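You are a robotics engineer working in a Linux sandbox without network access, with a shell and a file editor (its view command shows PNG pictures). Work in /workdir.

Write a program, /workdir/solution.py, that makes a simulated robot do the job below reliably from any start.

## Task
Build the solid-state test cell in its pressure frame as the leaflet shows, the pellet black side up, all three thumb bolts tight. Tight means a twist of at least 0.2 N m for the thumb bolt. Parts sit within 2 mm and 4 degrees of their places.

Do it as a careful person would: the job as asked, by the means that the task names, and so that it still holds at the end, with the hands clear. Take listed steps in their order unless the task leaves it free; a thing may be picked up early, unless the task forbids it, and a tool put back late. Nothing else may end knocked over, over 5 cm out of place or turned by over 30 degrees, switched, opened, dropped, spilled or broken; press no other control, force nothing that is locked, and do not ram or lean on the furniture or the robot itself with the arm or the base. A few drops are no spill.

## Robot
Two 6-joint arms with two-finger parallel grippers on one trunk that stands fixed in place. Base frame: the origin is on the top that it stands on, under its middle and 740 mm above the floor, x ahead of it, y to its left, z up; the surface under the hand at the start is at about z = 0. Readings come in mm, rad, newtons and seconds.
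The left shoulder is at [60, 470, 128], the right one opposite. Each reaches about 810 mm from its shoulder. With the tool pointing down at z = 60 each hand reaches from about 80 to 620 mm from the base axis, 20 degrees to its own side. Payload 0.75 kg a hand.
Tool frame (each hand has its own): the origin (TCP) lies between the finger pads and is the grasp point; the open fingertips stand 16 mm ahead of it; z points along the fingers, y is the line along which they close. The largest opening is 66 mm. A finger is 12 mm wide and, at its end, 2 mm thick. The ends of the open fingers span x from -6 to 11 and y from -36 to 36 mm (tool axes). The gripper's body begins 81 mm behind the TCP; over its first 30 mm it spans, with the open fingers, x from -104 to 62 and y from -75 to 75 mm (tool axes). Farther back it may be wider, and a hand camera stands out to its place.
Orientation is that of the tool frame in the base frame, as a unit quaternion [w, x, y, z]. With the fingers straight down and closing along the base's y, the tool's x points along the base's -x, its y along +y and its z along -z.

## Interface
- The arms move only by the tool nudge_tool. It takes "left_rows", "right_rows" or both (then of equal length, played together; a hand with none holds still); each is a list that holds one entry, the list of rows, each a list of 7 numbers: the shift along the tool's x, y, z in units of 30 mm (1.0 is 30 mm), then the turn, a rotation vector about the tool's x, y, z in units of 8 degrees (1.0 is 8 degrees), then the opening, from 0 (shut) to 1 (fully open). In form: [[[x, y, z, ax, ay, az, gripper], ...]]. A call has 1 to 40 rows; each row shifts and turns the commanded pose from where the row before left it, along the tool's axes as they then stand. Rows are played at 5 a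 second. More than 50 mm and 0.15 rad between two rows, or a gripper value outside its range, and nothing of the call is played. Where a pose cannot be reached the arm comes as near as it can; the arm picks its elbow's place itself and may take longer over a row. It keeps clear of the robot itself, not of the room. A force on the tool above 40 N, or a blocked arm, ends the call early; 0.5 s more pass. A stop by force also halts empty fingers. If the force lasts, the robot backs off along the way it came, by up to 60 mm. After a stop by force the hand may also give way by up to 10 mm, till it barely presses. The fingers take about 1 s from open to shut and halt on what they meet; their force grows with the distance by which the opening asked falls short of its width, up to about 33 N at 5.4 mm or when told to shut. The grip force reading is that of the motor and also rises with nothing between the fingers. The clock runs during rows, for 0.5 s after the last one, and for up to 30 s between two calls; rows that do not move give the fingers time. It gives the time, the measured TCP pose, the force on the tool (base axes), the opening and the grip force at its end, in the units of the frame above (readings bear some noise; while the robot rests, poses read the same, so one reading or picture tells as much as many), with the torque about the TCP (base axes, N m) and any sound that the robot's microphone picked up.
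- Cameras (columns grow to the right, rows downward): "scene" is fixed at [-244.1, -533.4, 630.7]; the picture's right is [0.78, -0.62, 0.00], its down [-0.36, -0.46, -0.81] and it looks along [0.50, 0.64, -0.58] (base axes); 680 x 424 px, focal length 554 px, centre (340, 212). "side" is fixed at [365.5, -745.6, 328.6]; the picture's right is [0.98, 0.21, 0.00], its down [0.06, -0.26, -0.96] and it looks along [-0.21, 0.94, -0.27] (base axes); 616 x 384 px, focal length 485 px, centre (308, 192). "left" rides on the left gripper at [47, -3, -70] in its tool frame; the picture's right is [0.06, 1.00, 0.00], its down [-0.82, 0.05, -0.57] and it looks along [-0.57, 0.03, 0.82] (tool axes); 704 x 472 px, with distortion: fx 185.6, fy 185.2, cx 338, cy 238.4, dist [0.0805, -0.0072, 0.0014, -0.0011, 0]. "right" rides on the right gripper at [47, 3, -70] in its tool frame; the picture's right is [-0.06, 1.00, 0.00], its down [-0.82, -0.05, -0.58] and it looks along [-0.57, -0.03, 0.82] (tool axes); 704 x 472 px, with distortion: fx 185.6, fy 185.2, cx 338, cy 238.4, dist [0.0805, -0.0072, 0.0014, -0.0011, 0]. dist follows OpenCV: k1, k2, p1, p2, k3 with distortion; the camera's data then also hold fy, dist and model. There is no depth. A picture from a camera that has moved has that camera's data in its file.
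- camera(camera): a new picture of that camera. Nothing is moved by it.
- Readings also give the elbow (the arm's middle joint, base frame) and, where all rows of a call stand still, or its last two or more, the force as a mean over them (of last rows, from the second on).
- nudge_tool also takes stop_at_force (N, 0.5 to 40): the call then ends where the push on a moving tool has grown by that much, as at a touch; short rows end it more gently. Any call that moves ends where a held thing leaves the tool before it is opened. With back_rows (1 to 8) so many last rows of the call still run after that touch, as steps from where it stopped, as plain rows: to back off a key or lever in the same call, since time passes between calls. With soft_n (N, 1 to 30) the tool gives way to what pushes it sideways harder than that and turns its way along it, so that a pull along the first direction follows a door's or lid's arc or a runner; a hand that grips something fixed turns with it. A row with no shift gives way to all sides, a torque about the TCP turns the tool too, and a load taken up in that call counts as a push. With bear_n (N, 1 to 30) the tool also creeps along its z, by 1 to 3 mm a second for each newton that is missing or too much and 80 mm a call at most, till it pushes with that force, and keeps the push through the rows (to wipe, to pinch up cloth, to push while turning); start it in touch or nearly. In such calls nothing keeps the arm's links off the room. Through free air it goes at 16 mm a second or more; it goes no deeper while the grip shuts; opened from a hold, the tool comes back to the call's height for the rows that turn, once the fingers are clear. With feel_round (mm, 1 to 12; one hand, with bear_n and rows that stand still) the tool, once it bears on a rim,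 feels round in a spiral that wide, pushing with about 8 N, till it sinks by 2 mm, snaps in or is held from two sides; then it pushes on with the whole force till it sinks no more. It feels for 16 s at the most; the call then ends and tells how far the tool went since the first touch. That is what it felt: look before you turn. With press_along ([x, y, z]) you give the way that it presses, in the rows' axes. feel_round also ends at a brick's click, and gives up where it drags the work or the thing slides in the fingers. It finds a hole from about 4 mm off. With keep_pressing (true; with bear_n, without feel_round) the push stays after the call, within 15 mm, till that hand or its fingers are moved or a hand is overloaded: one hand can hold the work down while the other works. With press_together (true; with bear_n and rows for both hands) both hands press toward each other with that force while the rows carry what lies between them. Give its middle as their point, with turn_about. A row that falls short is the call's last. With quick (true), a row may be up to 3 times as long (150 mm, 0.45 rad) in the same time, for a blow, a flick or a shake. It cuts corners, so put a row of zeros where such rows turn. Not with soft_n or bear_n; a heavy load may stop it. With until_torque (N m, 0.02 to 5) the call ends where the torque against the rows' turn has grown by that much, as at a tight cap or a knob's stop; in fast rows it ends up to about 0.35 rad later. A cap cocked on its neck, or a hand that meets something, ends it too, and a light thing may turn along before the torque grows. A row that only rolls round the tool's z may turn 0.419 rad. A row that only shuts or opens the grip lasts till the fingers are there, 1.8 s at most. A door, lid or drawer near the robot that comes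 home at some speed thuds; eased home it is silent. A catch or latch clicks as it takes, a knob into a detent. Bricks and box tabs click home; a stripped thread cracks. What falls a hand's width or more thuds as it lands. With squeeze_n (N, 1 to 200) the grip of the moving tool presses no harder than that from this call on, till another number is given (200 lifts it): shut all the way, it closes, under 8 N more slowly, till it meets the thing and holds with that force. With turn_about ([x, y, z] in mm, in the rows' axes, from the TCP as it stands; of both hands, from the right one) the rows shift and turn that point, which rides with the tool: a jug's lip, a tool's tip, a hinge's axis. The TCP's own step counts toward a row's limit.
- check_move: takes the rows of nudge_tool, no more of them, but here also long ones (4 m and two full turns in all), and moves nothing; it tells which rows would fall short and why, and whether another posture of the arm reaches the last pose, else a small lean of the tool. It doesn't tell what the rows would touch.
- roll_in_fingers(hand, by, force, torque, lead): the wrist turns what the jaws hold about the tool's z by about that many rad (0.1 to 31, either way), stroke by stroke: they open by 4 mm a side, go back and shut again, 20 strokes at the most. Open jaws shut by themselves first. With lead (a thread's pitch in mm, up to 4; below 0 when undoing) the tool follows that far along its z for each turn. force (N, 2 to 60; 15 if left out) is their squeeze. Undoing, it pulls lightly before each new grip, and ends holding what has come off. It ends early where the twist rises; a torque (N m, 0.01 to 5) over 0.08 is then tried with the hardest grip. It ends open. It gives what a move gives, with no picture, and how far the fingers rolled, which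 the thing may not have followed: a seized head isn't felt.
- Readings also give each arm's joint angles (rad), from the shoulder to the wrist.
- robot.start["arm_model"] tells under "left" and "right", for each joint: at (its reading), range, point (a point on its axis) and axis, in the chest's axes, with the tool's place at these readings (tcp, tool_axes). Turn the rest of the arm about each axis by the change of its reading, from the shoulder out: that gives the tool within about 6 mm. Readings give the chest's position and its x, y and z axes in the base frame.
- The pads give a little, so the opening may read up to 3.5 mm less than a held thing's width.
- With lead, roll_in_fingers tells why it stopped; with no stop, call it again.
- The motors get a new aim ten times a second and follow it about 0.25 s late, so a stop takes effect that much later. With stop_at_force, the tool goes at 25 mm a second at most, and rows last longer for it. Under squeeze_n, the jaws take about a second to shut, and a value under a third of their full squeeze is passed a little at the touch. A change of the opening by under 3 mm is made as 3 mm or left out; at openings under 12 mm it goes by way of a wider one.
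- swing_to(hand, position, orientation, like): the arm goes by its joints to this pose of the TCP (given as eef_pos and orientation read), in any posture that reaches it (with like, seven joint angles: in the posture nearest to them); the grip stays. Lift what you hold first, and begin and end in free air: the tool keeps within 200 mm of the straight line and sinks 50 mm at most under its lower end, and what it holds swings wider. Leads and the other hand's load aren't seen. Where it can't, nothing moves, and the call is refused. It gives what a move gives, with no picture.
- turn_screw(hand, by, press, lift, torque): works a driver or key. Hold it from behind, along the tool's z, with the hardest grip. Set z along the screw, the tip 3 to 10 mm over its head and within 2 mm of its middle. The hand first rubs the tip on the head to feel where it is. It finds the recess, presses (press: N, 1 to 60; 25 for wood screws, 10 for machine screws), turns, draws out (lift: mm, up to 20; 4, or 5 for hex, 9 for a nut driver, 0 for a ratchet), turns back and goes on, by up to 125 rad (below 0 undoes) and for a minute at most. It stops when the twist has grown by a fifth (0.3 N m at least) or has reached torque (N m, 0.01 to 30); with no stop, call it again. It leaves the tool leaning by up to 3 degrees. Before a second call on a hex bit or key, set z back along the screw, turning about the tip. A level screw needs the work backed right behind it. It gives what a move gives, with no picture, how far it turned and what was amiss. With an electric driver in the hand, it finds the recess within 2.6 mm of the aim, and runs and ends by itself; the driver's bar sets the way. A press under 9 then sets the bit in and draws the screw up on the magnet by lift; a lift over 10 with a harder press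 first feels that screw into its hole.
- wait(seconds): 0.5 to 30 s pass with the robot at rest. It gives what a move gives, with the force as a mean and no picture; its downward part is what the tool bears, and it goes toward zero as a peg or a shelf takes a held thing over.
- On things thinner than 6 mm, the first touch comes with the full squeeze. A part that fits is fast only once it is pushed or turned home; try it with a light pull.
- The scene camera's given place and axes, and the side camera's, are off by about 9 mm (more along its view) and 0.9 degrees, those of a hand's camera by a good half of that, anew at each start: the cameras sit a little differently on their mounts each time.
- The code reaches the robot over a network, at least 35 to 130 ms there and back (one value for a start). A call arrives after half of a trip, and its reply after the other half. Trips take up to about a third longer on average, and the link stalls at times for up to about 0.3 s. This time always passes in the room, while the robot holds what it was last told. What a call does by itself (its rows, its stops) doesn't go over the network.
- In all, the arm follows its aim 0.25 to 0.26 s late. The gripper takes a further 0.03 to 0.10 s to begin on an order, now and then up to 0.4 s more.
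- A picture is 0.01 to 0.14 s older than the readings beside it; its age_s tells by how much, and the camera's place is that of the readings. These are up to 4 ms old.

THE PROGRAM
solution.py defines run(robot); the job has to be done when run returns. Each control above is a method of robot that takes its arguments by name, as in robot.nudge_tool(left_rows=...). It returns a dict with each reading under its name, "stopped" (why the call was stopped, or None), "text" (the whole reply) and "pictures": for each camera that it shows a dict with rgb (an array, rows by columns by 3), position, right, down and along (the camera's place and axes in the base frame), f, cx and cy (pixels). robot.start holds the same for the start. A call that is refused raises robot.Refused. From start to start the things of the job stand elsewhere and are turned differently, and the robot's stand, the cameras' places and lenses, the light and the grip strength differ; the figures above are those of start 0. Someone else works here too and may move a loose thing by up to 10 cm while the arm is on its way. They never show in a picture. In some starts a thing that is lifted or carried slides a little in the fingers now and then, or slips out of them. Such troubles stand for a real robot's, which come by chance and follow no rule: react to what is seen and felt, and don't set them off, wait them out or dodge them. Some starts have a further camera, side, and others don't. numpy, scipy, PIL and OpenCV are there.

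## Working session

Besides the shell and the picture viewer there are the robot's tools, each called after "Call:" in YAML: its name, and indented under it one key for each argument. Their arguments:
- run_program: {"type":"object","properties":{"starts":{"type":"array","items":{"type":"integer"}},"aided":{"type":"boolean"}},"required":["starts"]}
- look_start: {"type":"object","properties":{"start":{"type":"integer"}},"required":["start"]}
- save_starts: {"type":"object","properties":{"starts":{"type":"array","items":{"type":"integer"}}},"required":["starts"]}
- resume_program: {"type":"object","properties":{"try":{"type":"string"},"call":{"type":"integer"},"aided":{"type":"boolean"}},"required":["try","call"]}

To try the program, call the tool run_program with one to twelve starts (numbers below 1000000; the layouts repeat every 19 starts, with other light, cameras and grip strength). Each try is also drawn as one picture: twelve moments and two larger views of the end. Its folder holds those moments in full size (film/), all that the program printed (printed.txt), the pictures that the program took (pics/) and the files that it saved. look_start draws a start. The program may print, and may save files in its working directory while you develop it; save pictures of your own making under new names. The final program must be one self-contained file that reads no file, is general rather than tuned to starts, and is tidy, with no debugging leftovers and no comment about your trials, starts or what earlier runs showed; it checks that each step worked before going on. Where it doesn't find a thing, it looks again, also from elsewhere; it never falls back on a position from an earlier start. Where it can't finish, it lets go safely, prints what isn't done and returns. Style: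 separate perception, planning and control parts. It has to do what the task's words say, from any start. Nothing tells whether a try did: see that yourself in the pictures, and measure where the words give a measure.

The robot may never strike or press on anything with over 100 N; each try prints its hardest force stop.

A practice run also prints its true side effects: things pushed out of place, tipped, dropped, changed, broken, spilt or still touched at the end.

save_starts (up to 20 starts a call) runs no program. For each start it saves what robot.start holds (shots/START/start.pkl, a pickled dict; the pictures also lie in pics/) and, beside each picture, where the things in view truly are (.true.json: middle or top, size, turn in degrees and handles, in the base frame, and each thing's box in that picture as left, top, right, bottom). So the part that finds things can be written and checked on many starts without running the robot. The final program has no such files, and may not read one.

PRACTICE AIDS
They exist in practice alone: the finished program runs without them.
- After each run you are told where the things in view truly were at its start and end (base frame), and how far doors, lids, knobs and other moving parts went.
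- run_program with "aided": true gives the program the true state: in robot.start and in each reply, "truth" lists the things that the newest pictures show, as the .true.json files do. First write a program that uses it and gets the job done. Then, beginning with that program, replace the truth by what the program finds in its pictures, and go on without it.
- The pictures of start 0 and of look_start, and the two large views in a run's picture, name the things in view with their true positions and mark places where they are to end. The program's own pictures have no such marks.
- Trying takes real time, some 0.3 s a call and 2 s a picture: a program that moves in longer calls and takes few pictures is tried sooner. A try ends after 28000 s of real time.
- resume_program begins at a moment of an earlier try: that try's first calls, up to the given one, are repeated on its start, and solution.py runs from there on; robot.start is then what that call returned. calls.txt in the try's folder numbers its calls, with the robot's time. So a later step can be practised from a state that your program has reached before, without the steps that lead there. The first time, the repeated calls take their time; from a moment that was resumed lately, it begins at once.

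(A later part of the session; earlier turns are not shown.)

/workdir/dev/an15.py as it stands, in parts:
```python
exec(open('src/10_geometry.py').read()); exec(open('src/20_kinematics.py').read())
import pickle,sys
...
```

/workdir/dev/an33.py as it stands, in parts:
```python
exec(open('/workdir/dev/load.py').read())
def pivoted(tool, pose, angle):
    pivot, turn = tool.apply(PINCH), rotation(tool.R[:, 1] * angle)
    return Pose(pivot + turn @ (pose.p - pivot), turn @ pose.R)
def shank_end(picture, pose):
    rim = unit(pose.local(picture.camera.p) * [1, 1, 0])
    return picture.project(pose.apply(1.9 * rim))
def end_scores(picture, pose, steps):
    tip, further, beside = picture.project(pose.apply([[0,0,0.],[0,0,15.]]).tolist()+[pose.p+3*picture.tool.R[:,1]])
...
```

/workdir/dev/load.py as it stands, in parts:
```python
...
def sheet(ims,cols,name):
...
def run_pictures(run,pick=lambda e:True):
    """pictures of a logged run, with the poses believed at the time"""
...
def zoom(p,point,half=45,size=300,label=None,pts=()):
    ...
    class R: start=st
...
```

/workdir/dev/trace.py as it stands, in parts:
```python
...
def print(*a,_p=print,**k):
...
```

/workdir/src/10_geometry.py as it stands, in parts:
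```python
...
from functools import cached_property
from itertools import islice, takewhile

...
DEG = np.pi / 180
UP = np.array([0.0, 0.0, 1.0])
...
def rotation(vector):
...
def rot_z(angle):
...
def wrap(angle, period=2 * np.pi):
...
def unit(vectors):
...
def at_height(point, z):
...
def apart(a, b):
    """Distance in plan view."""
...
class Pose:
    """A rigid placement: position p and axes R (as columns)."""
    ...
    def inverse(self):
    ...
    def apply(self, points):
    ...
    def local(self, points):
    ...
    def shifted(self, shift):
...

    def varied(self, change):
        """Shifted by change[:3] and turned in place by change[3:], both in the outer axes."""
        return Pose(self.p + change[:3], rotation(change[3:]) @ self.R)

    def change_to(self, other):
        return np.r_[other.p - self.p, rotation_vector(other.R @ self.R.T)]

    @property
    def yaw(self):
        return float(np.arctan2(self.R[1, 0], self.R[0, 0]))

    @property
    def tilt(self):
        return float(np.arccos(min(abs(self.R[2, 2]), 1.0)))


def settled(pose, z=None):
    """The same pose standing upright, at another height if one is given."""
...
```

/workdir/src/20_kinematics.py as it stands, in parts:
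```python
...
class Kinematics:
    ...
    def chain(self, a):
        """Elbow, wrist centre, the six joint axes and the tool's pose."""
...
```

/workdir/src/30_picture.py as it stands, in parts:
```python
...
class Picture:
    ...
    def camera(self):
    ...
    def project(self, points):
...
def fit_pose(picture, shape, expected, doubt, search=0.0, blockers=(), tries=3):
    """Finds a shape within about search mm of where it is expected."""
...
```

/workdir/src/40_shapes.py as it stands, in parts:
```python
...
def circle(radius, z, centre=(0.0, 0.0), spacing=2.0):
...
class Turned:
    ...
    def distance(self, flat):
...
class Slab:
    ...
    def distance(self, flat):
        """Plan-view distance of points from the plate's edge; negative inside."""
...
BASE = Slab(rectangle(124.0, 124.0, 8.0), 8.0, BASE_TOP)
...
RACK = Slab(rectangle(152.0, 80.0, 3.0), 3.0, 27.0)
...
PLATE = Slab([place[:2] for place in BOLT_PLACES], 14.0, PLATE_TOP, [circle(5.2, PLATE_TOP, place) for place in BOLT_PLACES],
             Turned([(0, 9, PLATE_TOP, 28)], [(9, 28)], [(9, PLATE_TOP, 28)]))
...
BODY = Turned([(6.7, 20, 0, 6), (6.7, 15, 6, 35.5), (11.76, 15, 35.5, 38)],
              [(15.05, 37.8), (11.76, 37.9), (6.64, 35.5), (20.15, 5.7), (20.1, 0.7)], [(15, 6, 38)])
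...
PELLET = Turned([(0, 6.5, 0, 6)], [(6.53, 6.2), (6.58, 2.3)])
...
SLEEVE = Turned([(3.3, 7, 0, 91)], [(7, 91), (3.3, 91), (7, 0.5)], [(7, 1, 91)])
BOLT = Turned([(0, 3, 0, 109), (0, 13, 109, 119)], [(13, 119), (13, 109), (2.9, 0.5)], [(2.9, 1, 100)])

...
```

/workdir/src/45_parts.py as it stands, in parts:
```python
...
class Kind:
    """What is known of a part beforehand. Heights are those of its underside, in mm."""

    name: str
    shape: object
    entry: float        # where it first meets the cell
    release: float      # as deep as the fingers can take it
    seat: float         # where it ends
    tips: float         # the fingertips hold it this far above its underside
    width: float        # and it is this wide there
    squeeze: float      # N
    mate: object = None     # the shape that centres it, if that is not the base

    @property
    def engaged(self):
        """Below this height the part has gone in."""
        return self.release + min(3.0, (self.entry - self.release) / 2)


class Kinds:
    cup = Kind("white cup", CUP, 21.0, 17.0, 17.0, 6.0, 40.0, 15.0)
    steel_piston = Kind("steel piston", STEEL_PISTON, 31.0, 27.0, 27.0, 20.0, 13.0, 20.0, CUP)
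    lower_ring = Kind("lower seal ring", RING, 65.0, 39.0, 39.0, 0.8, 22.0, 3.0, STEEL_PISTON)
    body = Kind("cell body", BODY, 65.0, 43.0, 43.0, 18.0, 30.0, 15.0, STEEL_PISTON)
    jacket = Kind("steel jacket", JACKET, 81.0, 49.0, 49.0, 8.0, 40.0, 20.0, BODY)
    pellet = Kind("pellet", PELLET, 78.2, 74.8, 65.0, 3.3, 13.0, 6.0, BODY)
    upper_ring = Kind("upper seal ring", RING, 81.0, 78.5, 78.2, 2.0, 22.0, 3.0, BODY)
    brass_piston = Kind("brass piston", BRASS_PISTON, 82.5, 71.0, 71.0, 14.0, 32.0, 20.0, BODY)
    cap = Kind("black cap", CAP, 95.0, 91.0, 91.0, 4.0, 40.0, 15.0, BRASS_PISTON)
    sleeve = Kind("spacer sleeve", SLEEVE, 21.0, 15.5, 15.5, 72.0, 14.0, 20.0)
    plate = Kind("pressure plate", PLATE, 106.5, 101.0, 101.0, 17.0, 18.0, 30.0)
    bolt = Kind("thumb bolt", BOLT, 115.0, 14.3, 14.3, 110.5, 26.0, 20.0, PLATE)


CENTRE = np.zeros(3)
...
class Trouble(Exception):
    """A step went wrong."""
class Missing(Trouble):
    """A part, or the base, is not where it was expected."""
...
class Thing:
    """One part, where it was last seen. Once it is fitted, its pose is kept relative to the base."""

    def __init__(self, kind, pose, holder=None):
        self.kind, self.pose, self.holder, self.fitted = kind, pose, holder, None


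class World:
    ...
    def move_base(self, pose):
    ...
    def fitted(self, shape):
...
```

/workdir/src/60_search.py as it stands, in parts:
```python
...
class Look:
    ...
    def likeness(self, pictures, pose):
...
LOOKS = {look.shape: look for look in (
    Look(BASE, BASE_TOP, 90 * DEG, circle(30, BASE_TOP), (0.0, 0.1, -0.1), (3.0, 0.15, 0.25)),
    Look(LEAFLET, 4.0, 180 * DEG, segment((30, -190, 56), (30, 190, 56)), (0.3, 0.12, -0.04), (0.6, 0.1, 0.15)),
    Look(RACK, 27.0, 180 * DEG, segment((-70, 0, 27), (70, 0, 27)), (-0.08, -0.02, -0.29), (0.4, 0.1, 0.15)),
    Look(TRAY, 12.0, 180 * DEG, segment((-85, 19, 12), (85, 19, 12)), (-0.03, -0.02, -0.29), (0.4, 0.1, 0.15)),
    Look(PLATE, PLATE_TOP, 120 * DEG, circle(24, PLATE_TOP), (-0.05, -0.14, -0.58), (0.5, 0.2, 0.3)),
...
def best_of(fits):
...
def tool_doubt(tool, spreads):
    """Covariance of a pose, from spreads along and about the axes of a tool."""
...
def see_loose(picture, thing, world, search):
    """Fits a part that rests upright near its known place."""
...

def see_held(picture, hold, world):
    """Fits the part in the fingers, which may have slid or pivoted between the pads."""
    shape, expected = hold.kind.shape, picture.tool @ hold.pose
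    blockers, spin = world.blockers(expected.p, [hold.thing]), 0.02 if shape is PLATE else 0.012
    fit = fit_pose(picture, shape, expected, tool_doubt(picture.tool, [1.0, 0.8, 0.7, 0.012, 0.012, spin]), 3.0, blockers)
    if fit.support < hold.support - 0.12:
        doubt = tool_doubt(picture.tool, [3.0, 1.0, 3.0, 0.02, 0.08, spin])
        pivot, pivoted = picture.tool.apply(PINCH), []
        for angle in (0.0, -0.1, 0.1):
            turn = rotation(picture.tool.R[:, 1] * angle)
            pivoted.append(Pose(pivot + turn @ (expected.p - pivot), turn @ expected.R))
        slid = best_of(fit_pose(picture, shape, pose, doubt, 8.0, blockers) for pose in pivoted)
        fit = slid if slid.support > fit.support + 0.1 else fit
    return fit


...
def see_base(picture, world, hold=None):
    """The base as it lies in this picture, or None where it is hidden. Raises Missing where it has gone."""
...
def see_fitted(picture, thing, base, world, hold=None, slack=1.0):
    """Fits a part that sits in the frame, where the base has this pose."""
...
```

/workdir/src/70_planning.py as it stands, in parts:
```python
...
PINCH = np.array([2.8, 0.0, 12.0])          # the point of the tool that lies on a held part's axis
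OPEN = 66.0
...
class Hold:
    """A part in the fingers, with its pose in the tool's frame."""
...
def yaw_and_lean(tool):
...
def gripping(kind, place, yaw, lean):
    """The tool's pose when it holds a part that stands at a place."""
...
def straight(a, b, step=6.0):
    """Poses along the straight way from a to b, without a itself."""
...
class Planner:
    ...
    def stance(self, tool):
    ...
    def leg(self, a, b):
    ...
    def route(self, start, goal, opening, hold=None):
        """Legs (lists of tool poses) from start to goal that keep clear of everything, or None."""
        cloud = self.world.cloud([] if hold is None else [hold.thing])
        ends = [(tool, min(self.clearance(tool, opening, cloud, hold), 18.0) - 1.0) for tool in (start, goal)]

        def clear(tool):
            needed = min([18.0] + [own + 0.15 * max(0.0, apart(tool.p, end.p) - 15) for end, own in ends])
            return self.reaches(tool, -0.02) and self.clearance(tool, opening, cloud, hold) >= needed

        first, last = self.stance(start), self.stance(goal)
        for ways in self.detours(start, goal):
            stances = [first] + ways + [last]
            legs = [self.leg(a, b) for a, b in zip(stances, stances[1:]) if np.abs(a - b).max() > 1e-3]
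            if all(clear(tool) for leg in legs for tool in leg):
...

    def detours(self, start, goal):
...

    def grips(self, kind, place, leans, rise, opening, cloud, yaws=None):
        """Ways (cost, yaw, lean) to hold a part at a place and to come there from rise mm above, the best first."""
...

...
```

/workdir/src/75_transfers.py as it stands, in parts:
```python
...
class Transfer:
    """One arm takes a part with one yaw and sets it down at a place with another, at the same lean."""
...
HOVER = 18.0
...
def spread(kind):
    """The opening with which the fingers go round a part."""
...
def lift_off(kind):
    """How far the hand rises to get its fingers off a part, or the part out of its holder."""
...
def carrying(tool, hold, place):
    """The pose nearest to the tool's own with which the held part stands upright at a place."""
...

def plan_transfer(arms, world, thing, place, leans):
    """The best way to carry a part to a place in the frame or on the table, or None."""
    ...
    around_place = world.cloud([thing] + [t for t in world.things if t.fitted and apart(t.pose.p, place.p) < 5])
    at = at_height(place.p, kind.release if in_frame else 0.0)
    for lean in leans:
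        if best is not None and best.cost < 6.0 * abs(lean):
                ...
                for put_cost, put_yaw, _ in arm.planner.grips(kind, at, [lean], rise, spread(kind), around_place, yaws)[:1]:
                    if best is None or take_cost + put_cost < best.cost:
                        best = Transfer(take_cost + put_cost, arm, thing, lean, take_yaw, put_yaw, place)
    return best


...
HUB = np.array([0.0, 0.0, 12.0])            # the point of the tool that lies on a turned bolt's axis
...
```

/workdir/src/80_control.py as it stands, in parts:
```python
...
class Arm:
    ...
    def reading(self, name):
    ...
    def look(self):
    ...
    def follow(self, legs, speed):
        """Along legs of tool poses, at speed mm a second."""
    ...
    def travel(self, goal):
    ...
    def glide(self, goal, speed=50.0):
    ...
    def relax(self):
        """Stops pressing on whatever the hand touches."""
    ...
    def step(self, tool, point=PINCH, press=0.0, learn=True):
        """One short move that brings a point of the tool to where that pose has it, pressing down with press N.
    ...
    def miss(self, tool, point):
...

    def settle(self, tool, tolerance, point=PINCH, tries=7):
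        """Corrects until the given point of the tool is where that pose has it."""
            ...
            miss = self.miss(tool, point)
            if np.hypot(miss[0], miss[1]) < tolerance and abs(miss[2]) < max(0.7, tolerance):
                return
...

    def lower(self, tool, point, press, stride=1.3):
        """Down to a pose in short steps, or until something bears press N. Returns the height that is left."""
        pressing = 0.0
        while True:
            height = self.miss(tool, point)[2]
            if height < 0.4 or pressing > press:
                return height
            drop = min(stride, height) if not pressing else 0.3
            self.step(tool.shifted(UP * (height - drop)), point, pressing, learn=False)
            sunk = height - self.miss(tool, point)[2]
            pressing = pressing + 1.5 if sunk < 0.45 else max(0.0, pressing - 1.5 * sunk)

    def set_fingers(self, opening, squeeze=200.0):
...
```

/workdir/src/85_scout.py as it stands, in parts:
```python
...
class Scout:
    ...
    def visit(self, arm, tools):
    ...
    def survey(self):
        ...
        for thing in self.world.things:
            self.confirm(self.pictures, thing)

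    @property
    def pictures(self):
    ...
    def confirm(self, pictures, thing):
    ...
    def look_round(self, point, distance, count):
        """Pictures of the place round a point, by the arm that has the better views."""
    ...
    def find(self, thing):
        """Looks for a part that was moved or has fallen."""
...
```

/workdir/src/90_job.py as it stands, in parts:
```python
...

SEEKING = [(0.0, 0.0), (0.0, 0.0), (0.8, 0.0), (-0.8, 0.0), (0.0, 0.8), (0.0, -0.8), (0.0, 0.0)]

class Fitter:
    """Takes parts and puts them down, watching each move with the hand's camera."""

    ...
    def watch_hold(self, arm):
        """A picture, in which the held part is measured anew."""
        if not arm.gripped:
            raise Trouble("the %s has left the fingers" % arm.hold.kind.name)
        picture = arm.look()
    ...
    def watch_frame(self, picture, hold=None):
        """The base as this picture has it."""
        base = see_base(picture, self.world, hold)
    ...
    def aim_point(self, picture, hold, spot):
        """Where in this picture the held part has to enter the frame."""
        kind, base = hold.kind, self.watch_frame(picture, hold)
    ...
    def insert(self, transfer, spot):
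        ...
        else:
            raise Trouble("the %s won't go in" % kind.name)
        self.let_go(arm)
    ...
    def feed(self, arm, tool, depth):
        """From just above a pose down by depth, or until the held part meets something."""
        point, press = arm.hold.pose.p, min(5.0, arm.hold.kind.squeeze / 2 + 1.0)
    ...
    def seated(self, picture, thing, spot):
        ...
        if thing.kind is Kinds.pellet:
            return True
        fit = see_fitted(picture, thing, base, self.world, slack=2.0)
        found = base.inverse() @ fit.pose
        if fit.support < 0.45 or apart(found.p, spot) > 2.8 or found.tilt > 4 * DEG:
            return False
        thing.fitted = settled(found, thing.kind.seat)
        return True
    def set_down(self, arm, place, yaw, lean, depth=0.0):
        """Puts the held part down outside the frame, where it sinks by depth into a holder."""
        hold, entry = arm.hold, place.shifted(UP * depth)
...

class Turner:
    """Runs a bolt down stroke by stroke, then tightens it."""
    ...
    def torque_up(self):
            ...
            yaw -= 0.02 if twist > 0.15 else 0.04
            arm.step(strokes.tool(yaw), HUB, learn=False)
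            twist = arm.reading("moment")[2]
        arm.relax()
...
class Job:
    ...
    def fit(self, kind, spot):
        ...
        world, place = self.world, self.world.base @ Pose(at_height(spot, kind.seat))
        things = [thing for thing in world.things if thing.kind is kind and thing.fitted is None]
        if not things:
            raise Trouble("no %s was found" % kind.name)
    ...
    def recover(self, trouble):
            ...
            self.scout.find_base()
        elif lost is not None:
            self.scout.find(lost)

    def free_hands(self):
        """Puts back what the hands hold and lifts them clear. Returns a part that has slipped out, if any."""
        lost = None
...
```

```bash
cd /workdir; cp -r src tmp/src_022; python3 - <<'EOF'
def edit(f,*pairs):
    s=open('src/'+f).read()
    for a,b in pairs:
        assert s.count(a)==1,(f,a,s.count(a)); s=s.replace(a,b)
    open('src/'+f,'w').write(s)
edit('10_geometry.py',("from itertools import islice, takewhile","from itertools import chain, islice, product, takewhile"))
edit('40_shapes.py',("[(13, 119), (13, 109), (2.9, 0.5)], [(2.9, 1, 100)])","[(13, 119), (13, 109)], [(2.9, 8, 100)])"))
edit('45_parts.py',
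('''    mate: object = None     # the shape that centres it, if that is not the base
''','''    mate: object = None     # the shape that centres it, if that is not the base
    play: float = 0.8       # it still finds its way in from this far off
'''),
('Kind("pellet", PELLET, 78.2, 74.8, 65.0, 3.3, 13.0, 6.0, BODY)','Kind("pellet", PELLET, 78.6, 76.2, 65.0, 3.4, 13.0, 6.0, BODY)'),
('110.5, 26.0, 20.0, PLATE)','110.5, 26.0, 20.0, PLATE, 2.5)'),
('''    """One part, where it was last seen. Once it is fitted, its pose is kept relative to the base."""
''','''    """One part, where it was last seen. Once it is fitted, its pose is kept relative to the base."""
'''))
edit('60_search.py',
('''def see_held(picture, hold, world):''','''def pivoted(tool, pose, angle):
    """A held part's pose after it has swung between the pads."""
    pivot, turn = tool.apply(PINCH), rotation(tool.R[:, 1] * angle)
    return Pose(pivot + turn @ (pose.p - pivot), turn @ pose.R)


def see_held(picture, hold, world):'''),
('''        pivot, pivoted = picture.tool.apply(PINCH), []
        for angle in (0.0, -0.1, 0.1):
            turn = rotation(picture.tool.R[:, 1] * angle)
            pivoted.append(Pose(pivot + turn @ (expected.p - pivot), turn @ expected.R))
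        slid = best_of(fit_pose(picture, shape, pose, doubt, 8.0, blockers) for pose in pivoted)
        fit = slid if slid.support > fit.support + 0.1 else fit
    return fit
''','''        slid = best_of(fit_pose(picture, shape, pivoted(picture.tool, expected, angle), doubt, 8.0, blockers)
                       for angle in (0.0, -0.1, 0.1))
        fit = slid if slid.support > fit.support + 0.1 else fit
    return fit


def shank_contrast(picture, bolt, angles):
    """How much a held bolt's shank stands out from what lies beside it, where its end would be at these swings."""
    poses = [pivoted(picture.tool, picture.tool @ bolt, angle) for angle in angles]
    ends = picture.project(np.array([pose.apply(2.7 * unit(pose.local(picture.camera.p) * [1, 1, 0])) for pose in poses]))
    pose = picture.tool @ bolt
    tip, further, beside = picture.project(np.array([pose.p, pose.apply(15.0 * UP), pose.p + 3.0 * picture.tool.R[:, 1]]))
    along, half = unit(tip - further), np.linalg.norm(beside - tip)
    sides = np.r_[-half - 3, -half - 2, np.linspace(-0.7, 0.7, 7) * half, half + 2, half + 3]
    grid = tip + ((ends - tip) @ along)[:, None, None] * along + sides[:, None] * along[::-1] * [1, -1]
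    strip = cv2.remap(picture.colours, grid.astype(np.float32), None, cv2.INTER_LINEAR)
    left = strip[:, :2].mean(axis=1, keepdims=True)
    inside, across = strip[:, 2:-2] - left, strip[:, -2:].mean(axis=1, keepdims=True) - left
    share = np.clip((inside * across).sum(axis=2, keepdims=True) / (np.square(across).sum(axis=2, keepdims=True) + 1e-6), 0, 1)
    contrast = np.sqrt(np.square(inside - share * across).sum(axis=2).mean(axis=1))
    return np.minimum(contrast / (0.5 * strip[:, :, 0].mean(axis=1) + 40), 0.25)


def see_bolt_tip(pictures, bolt):
    """A held bolt's pose in the tool's frame, swung so that it ends where the pictures show its tip."""
    angles, ramp = np.arange(-11.0, 11.1, 0.25) * DEG, np.linspace(0.3, 1.0, 12)
    contrast = np.mean([shank_contrast(picture, bolt, angles) for picture in pictures], axis=0)
    drop = np.correlate(contrast, np.r_[ramp, 0.0, -ramp[::-1]], "valid") / ramp.sum()
    angles = angles[len(ramp):-len(ramp)]
    best = np.argmax(drop * np.exp(-(angles / (10 * DEG)) ** 2))
    return pivoted(Pose(CENTRE), bolt, angles[best]) if drop[best] > 0.06 else bolt
'''))
edit('70_planning.py',
('''        first, last = self.stance(start), self.stance(goal)
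        for ways in self.detours(start, goal):
''','''        first, last = self.stance(start), self.stance(goal)
        for ways in chain(self.detours(start, goal), self.side_steps(first, last, clear)):
'''),
('''    def grips(self,''','''    def side_steps(self, first, last, clear):
        """Ways that leave one stance and enter the other from the side, for where the arm can't rise over things."""
        steps = [np.array([turn, -inward, rise, 0.0, 0.0])
                 for turn, inward, rise in product((0.0, 0.2, -0.2, 0.45, -0.45), (0.0, 70.0, 160.0), (0.0, 50.0, 110.0, 190.0))]
        outs, ins = ([end + step for step in steps if all(map(clear, self.leg(end, end + step)))] for end in (first, last))

        def length(ways):
            return np.linalg.norm(np.diff([first, *ways, last], axis=0) * [450, 1, 0.5, 0, 0], axis=1).sum()

        for ways in sorted(product(outs, ins), key=length)[:400]:
            if all(map(clear, self.leg(*ways)[::3])):
                yield list(ways)

    def grips(self,'''))
edit('75_transfers.py',
('''                    if best is None or take_cost + put_cost < best.cost:
                        best = Transfer(take_cost + put_cost, arm, thing, lean, take_yaw, put_yaw, place)
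    return best
''','''                    transfer = Transfer(take_cost + put_cost, arm, thing, lean, take_yaw, put_yaw, place)
                    if (best is None or transfer.cost < best.cost) and has_way(transfer, over):
                        best = transfer
    return best
'''),
('''    at = at_height(place.p, kind.release if in_frame else 0.0)
''','''    at, over = at_height(place.p, kind.release * in_frame), at_height(place.p, kind.entry * in_frame + HOVER)
'''),
('''def plan_transfer(''','''def has_way(transfer, over):
    """The arm can carry the part from above where it stands to this point."""
    thing, kind = transfer.thing, transfer.thing.kind
    grip = gripping(kind, thing.pose.p, transfer.take_yaw, transfer.lean)
    return transfer.arm.planner.route(grip.shifted(UP * lift_off(kind)), gripping(kind, over, transfer.put_yaw, transfer.lean),
                                      kind.width, Hold(thing, grip.inverse() @ thing.pose, 1.0, grip)) is not None


def plan_transfer('''))
edit('80_control.py',
('''    def settle(self, tool, tolerance, point=PINCH, tries=7):''','''    def settle(self, tool, tolerance, point=PINCH, tries=7, height_tolerance=1.3):'''),
("abs(miss[2]) < max(0.7, tolerance):","abs(miss[2]) < height_tolerance:"),
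('''    def lower(self, tool, point, press, stride=1.3):
        """Down to a pose in short steps, or until something bears press N. Returns the height that is left."""
        pressing = 0.0
        while True:
            height = self.miss(tool, point)[2]
            if height < 0.4 or pressing > press:
                return height
''','''    def lower(self, tool, point, stride=1.3):
        """Down to a pose in short steps, or until something bears the hand. Returns the height that is left."""
        pressing, free = 0.0, [0.5]
        while True:
            height, force = self.miss(tool, point)[2], self.reading("force")[2]
            if height < 0.4 or pressing > 10.0 or (pressing >= 3.0 and force - np.median(free) > 3.5):
                return height
'''),
('''            pressing = pressing + 1.5 if sunk < 0.45 else max(0.0, pressing - 1.5 * sunk)
''','''            if sunk < 0.45:
                pressing += 1.5
            else:
                pressing = max(0.0, pressing - 1.5 * sunk)
                free.append(self.reading("force")[2])
'''),
('''            return True
        return False
''','''            return True
        if abs(wrap(yaw_and_lean(self.tool)[0] - yaw_and_lean(way[-1])[0])) < 0.15:
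            return False
        self.relax()
        return True
'''))
edit('85_scout.py',
('''            self.confirm(self.pictures, thing)
''','''            self.confirm(self.pictures, thing)
        self.taken = []
'''))
EOF
cat > /tmp/fit_new.py <<'EOF'
SEEKING = [(0, 0), (0, 0), (1, 0), (-1, 0), (0, 1), (0, -1), (0, 0), (1.2, 1.2), (-1.2, -1.2), (1.2, -1.2), (-1.2, 1.2)]


class Fitter:
    """Takes parts and puts them down, watching each move with the hand's camera."""

    def __init__(self, scout):
        self.scout, self.arms, self.world = scout, scout.arms, scout.world

    def sight(self, arm, thing, reach):
        picture = arm.look()
        fit = see_loose(picture, thing, self.world, reach)
        if fit.support < 0.4 or (reach > 5 and LOOKS[thing.kind.shape].likeness([picture], fit.pose) < 0.15):
            raise Missing(thing)
        thing.pose = fit.pose
        return fit

    def take(self, transfer):
        arm, thing, kind = transfer.arm, transfer.thing, transfer.thing.kind

        def grip(height=0.0):
            return gripping(kind, thing.pose.p + UP * height, transfer.take_yaw, transfer.lean)

        self.scout.visit(arm, [])
        arm.travel(grip(lift_off(kind)))
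        self.sight(arm, thing, 15.0 if thing.holder is None else 8.0)
        arm.set_fingers(spread(kind))
        arm.follow([straight(arm.tool, grip(lift_off(kind))), straight(grip(lift_off(kind)), grip(2.0))], 50.0)
        arm.settle(grip(0.5), 1.0, tries=4)
        self.sight(arm, thing, 3.0)
        arm.settle(grip(), 0.7, height_tolerance=0.7 if kind.shape.height < 10 else 1.3)
        arm.set_fingers(0.0, kind.squeeze)
        support = self.sight(arm, thing, 3.0).support
        arm.hold = Hold(thing, arm.tool.inverse() @ thing.pose, support, arm.tool)
        if not arm.gripped:
            arm.hold = None
            raise Missing(thing)
        arm.rise(lift_off(kind))

    def watch_hold(self, arm):
        """A picture, in which the held part is measured anew."""
        if not arm.gripped:
            raise Trouble("the %s has left the fingers" % arm.hold.kind.name)
        picture = arm.look()
        fit = see_held(picture, arm.hold, self.world)
        if fit.support > 0.45:
            arm.hold.pose = picture.tool.inverse() @ fit.pose
        return picture

    def watch_from_above(self, arm, over):
        """Holds the part over a place and measures it. A bolt's tip shows only beside the hole that it is meant for."""
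        hold, pictures = arm.hold, []
        tool = carrying(arm.tool, hold, over)
        for side in (13.0, -13.0) if hold.kind is Kinds.bolt else (0.0,):
            if np.linalg.norm(arm.miss(tool.shifted(side * tool.R[:, 1]), hold.pose.p)) > 6.0:
                arm.glide(tool.shifted(side * tool.R[:, 1]))
            pictures.append(self.watch_hold(arm))
        if hold.kind is Kinds.bolt:
            hold.pose = see_bolt_tip(pictures, hold.pose)
        arm.glide(carrying(arm.tool, hold, over))
        return self.watch_hold(arm)

    def watch_frame(self, picture, hold=None):
        """The base as this picture has it."""
        base = see_base(picture, self.world, hold)
        if base is not None:
            self.world.move_base(base)
        return base or self.world.base

    def watch_mate(self, picture, base, kind, hold=None):
        """Measures the fitted part that centres a kind of part anew. False if it doesn't show."""
        for mate in self.world.fitted(kind.mate):
            fit = see_fitted(picture, mate, base, self.world, hold, 0.6)
            if fit.support < 0.5 or fit.points < 25:
                return False
            mate.fitted = settled(base.inverse() @ fit.pose, mate.fitted.p[2])
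        return True

    def aim_point(self, picture, hold, spot):
        """Where in this picture the held part has to enter the frame."""
        base = self.watch_frame(picture, hold)
        self.watch_mate(picture, base, hold.kind, hold)
        for mate in self.world.fitted(hold.kind.mate):
            spot = mate.fitted.apply(spot)
        return base @ Pose(at_height(spot, hold.kind.entry))

    def insert(self, transfer, spot):
        arm, thing, kind = transfer.arm, transfer.thing, transfer.thing.kind
        over = self.world.base @ Pose(at_height(spot, kind.entry + HOVER))
        arm.travel(gripping(kind, over.p, transfer.put_yaw, transfer.lean))
        thing.bound_for = spot
        entry = self.seek(arm, over, kind.entry - kind.release, lambda picture: self.aim_point(picture, arm.hold, spot))
        self.let_go(arm)
        if not self.check_seat(thing, [arm.look()], self.world.base.local(entry.p)):
            raise Missing(thing)

    def seek(self, arm, over, depth, find_entry):
        """Lowers the held part into its place, trying a little to each side where it stands on a rim."""
        hold, kind = arm.hold, arm.hold.kind
        picture = self.watch_from_above(arm, over)
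        for count, offset in enumerate(SEEKING):
            if kind is Kinds.bolt and count % 3 == 1:
                arm.rise(over.p[2] - (arm.tool @ hold.pose).p[2])
                picture = self.watch_from_above(arm, over)
            entry = find_entry(picture)
            aside = rot_z(yaw_and_lean(arm.tool)[0]) @ np.r_[offset, 0.0] * kind.play
            self.feed(arm, carrying(arm.tool, hold, entry.shifted(aside)), depth)
            picture = self.watch_hold(arm)
            left = depth + (picture.tool @ hold.pose).p[2] - entry.p[2]
            if left < min(3.0, 0.55 * depth) and (kind is not Kinds.pellet or self.drop_in(arm)):
                return entry
        raise Trouble("the %s won't go in" % kind.name)

    def feed(self, arm, tool, depth):
        """From just above a pose down by depth, or until the held part meets something."""
        point = arm.hold.pose.p
        arm.rise(-arm.miss(tool, point)[2] + 2.0)
        arm.glide(tool.shifted(UP * 3.0), 30.0)
        arm.settle(tool.shifted(UP * 2.5), 0.5 * arm.hold.kind.play, point)
        if depth > 14.0:
            mouth = 8.0 if depth < 40.0 else 18.0
            if arm.lower(tool.shifted(-UP * mouth), point) > 2.0:
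                return
            if depth > 40.0:
                arm.glide(tool.shifted(-UP * (depth - 10.0)), 30.0)
            if arm.lower(tool.shifted(-UP * (depth - 4.0)), point, 2.5) > 2.0:
                return
        arm.lower(tool.shifted(-UP * (depth + 2.5 * (arm.hold.kind is not Kinds.pellet))), point)

    def drop_in(self, arm):
        """Lets the pellet fall down the bore, and feels for it. The fingertips have no more room there."""
        arm.relax()
        arm.set_fingers(arm.opening + 3.4)
        arm.set_fingers(0.0, arm.hold.kind.squeeze)
        return not arm.gripped

    def let_go(self, arm):
        thing, kind = arm.hold.thing, arm.hold.kind
        thing.pose, thing.holder = settled(arm.tool @ arm.hold.pose), None
        if arm.gripped:
            arm.relax()
            arm.set_fingers(kind.width + 10.0)
        arm.hold = None
        arm.rise(lift_off(kind))
        arm.set_fingers(OPEN)

    def check_seat(self, thing, pictures, place):
        """True if the part sits at its place in the frame; looks from elsewhere too, if these pictures leave a doubt."""
        thing.fitted = Pose(at_height(place, thing.kind.seat))
        self.world.move_base(self.world.base)
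        if not any(self.seated(picture, thing) for picture in pictures):
            seen = [self.seated(picture, thing) for picture in self.scout.look_round(thing.pose.p, 170.0, 3)]
            if sum(seen) <= len(seen) / 2:
                thing.fitted = None
        return thing.fitted is not None

    def seated(self, picture, thing):
        base = self.watch_frame(picture)
        mate_shows = self.watch_mate(picture, base, thing.kind)
        if thing.kind is Kinds.pellet:
            return mate_shows
        fit = see_fitted(picture, thing, base, self.world, slack=2.0)
        found = base.inverse() @ fit.pose
        if fit.support < 0.45 or apart(found.p, thing.bound_for) > 2.8 or found.tilt > 4 * DEG:
            return False
        thing.fitted = settled(found, thing.kind.seat)
        return True

    def set_down(self, arm, place, yaw, lean, depth=0.0):
        """Puts the held part down outside the frame, where it sinks by depth into a holder."""
        hold, entry = arm.hold, place.shifted(UP * depth)
        arm.travel(gripping(hold.kind, entry.p + UP * HOVER, yaw, lean))
        if depth:
            self.seek(arm, entry.shifted(UP * HOVER), depth, lambda picture: entry)
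        else:
            self.watch_hold(arm)
            self.feed(arm, carrying(arm.tool, hold, entry), 0.0)
        self.let_go(arm)
        hold.thing.pose = settled(hold.thing.pose, place.p[2])

    def put_back(self, arm):
        hold, thing, holder = arm.hold, arm.hold.thing, arm.hold.thing.holder
        over_frame = BASE.distance(self.world.base.local((arm.tool @ hold.pose).p)[None, :2])[0] < 0
        arm.rise(max(thing.kind.entry + HOVER - (arm.tool @ hold.pose).p[2], 5.0) if over_frame else 15.0)
        place = settled(hold.taken_at @ hold.pose, thing.pose.p[2]) if thing.kind is Kinds.bolt else thing.pose
        self.set_down(arm, place, *yaw_and_lean(hold.taken_at), RACK.height - place.p[2] if holder is RACK else 0.0)
        thing.holder, thing.bound_for = holder, None


EOF
python3 - <<'EOF'
s=open('/workdir/src/90_job.py').read()
a=s.index('SEEKING = ['); b=s.index('class Turner:')
s=s[:a]+open('/tmp/fit_new.py').read()+s[b:]
def rep(a,b):
    global s
    assert s.count(a)==1,a; s=s.replace(a,b)
rep('''        elif lost is not None:
            self.scout.find(lost)
''','''        elif lost is not None:
            if lost.bound_for is None or isinstance(trouble, Missing) or not self.fitter.check_seat(lost, [], lost.bound_for):
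                lost.bound_for = None
                self.scout.find(lost)
''')
rep('''        things = [thing for thing in world.things if thing.kind is kind and thing.fitted is None]
''','''        if any(thing.kind is kind and apart(thing.fitted.p, spot) < 10 for thing in world.fitted(kind.shape)):
            return True
        things = [thing for thing in world.things if thing.kind is kind and thing.fitted is None]
''')
rep('''            arm.step(strokes.tool(yaw), HUB, learn=False)
            twist''','''            arm.step(strokes.tool(yaw), HUB, 4.0, learn=False)
            twist''')
open('/workdir/src/90_job.py','w').write(s)
s=open('/workdir/src/45_parts.py').read()
rep('''        self.kind, self.pose, self.holder, self.fitted = kind, pose, holder, None
''','''        self.kind, self.pose, self.holder = kind, pose, holder
        self.bound_for, self.fitted = None, None
''')
rep('''
    @property
    def engaged(self):
        """Below this height the part has gone in."""
        return self.release + min(3.0, (self.entry - self.release) / 2)
''','')
open('/workdir/src/45_parts.py','w').write(s)
EOF
cd /workdir; cat > dev/an34.py <<'EOF'
exec(open('/workdir/dev/load.py').read())
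for run,ns in(('021_start12',[90]),('021_start16',[74]),('021_start16',[83]),('021_start8',[74]),('021_start8',[83]),('021_start8',[92]),('022_start19',[168]),('022_start19',[137])):
    P=list(run_pictures(run,lambda e:e['n'] in ns)); p=P[0]; h=p.e['hold']; pose=p.tool@Pose(h[1],h[2])
    pose=fit_pose(p,BOLT,pose,tool_doubt(p.tool,[1,.8,.7,.012,.012,.01]),3.).pose; hp=p.tool.inverse()@pose
    new=see_bolt_tip(P,hp); print(run,ns,hp.p,new.p-hp.p,'tilt',(p.tool@hp).tilt/DEG,(p.tool@new).tilt/DEG)
    globals().setdefault('ims',[]).append(zoom(p,pose.p,28,300,run,(p.tool@new).apply(circle(2.9,.5)[0])))
sheet(ims,4,'tmp/z.png')
EOF
python3 dev/an34.py
```

```text
021_start12 [90] [ 33.27   1.36 125.02] [0. 0. 0.] tilt 0.6232161769647793 0.6232161769647793
021_start16 [74] [76.75 -0.93 98.12] [-2.66  0.    2.22] tilt 0.6265167531881846 1.8912055403747592
021_start16 [83] [ 70.89   2.3  106.3 ] [-2.91  0.    2.04] tilt 1.079002203051284 1.5380143967461812
021_start8 [74] [ 47.25   1.02 126.54] [-1.5   0.    0.57] tilt 0.519201079964084 0.2623490262241372
021_start8 [83] [ 69.71  -0.21 106.81] [ 2.46  0.   -1.78] tilt 0.7011677487249609 1.02029408072523
021_start8 [92] [ 34.37   0.42 123.29] [-1.46  0.    0.4 ] tilt 0.9176939109155785 1.6341724964222089
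022_start19 [168] [ 41.95  -0.17 120.28] [ 3.76  0.   -1.43] tilt 4.431983601314267 6.428886376945083
022_start19 [137] [ 36.     0.33 123.27] [ 4.82  0.   -1.55] tilt 0.4340125640140269 2.922986083314721
```

View /workdir/tmp/z.png

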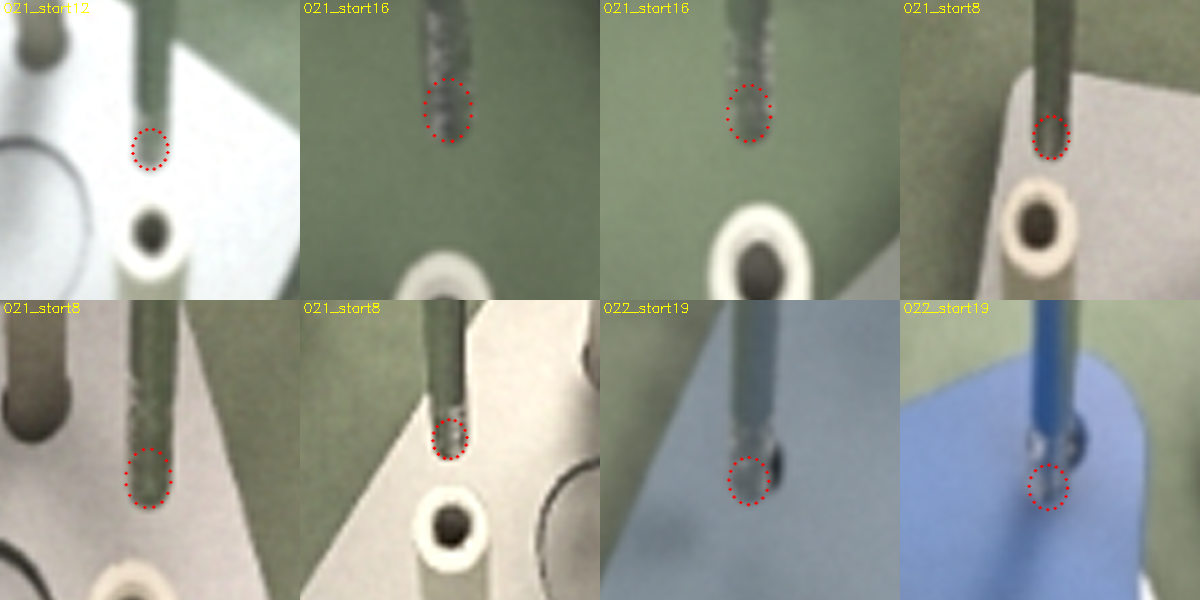

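```bash
cd /workdir; python3 - <<'EOF'
import cv2,numpy as np
ims=[]
for f,box in(('shots/0/pics/000_side.png',None),('runs/022_start19/film/04_312s.png',None),('runs/022_start19/film/07_943s.png',None),('runs/022_start19/film/02_138s.png',None)):
    im=cv2.imread(f); print(im.shape); ims.append(cv2.resize(im,(800,500),interpolation=cv2.INTER_CUBIC))
cv2.imwrite('tmp/z.png',np.vstack([np.hstack(ims[:2]),np.hstack(ims[2:])]))
EOF
```

```text
(384, 616, 3)
(400, 640, 3)
(400, 640, 3)
(400, 640, 3)
```

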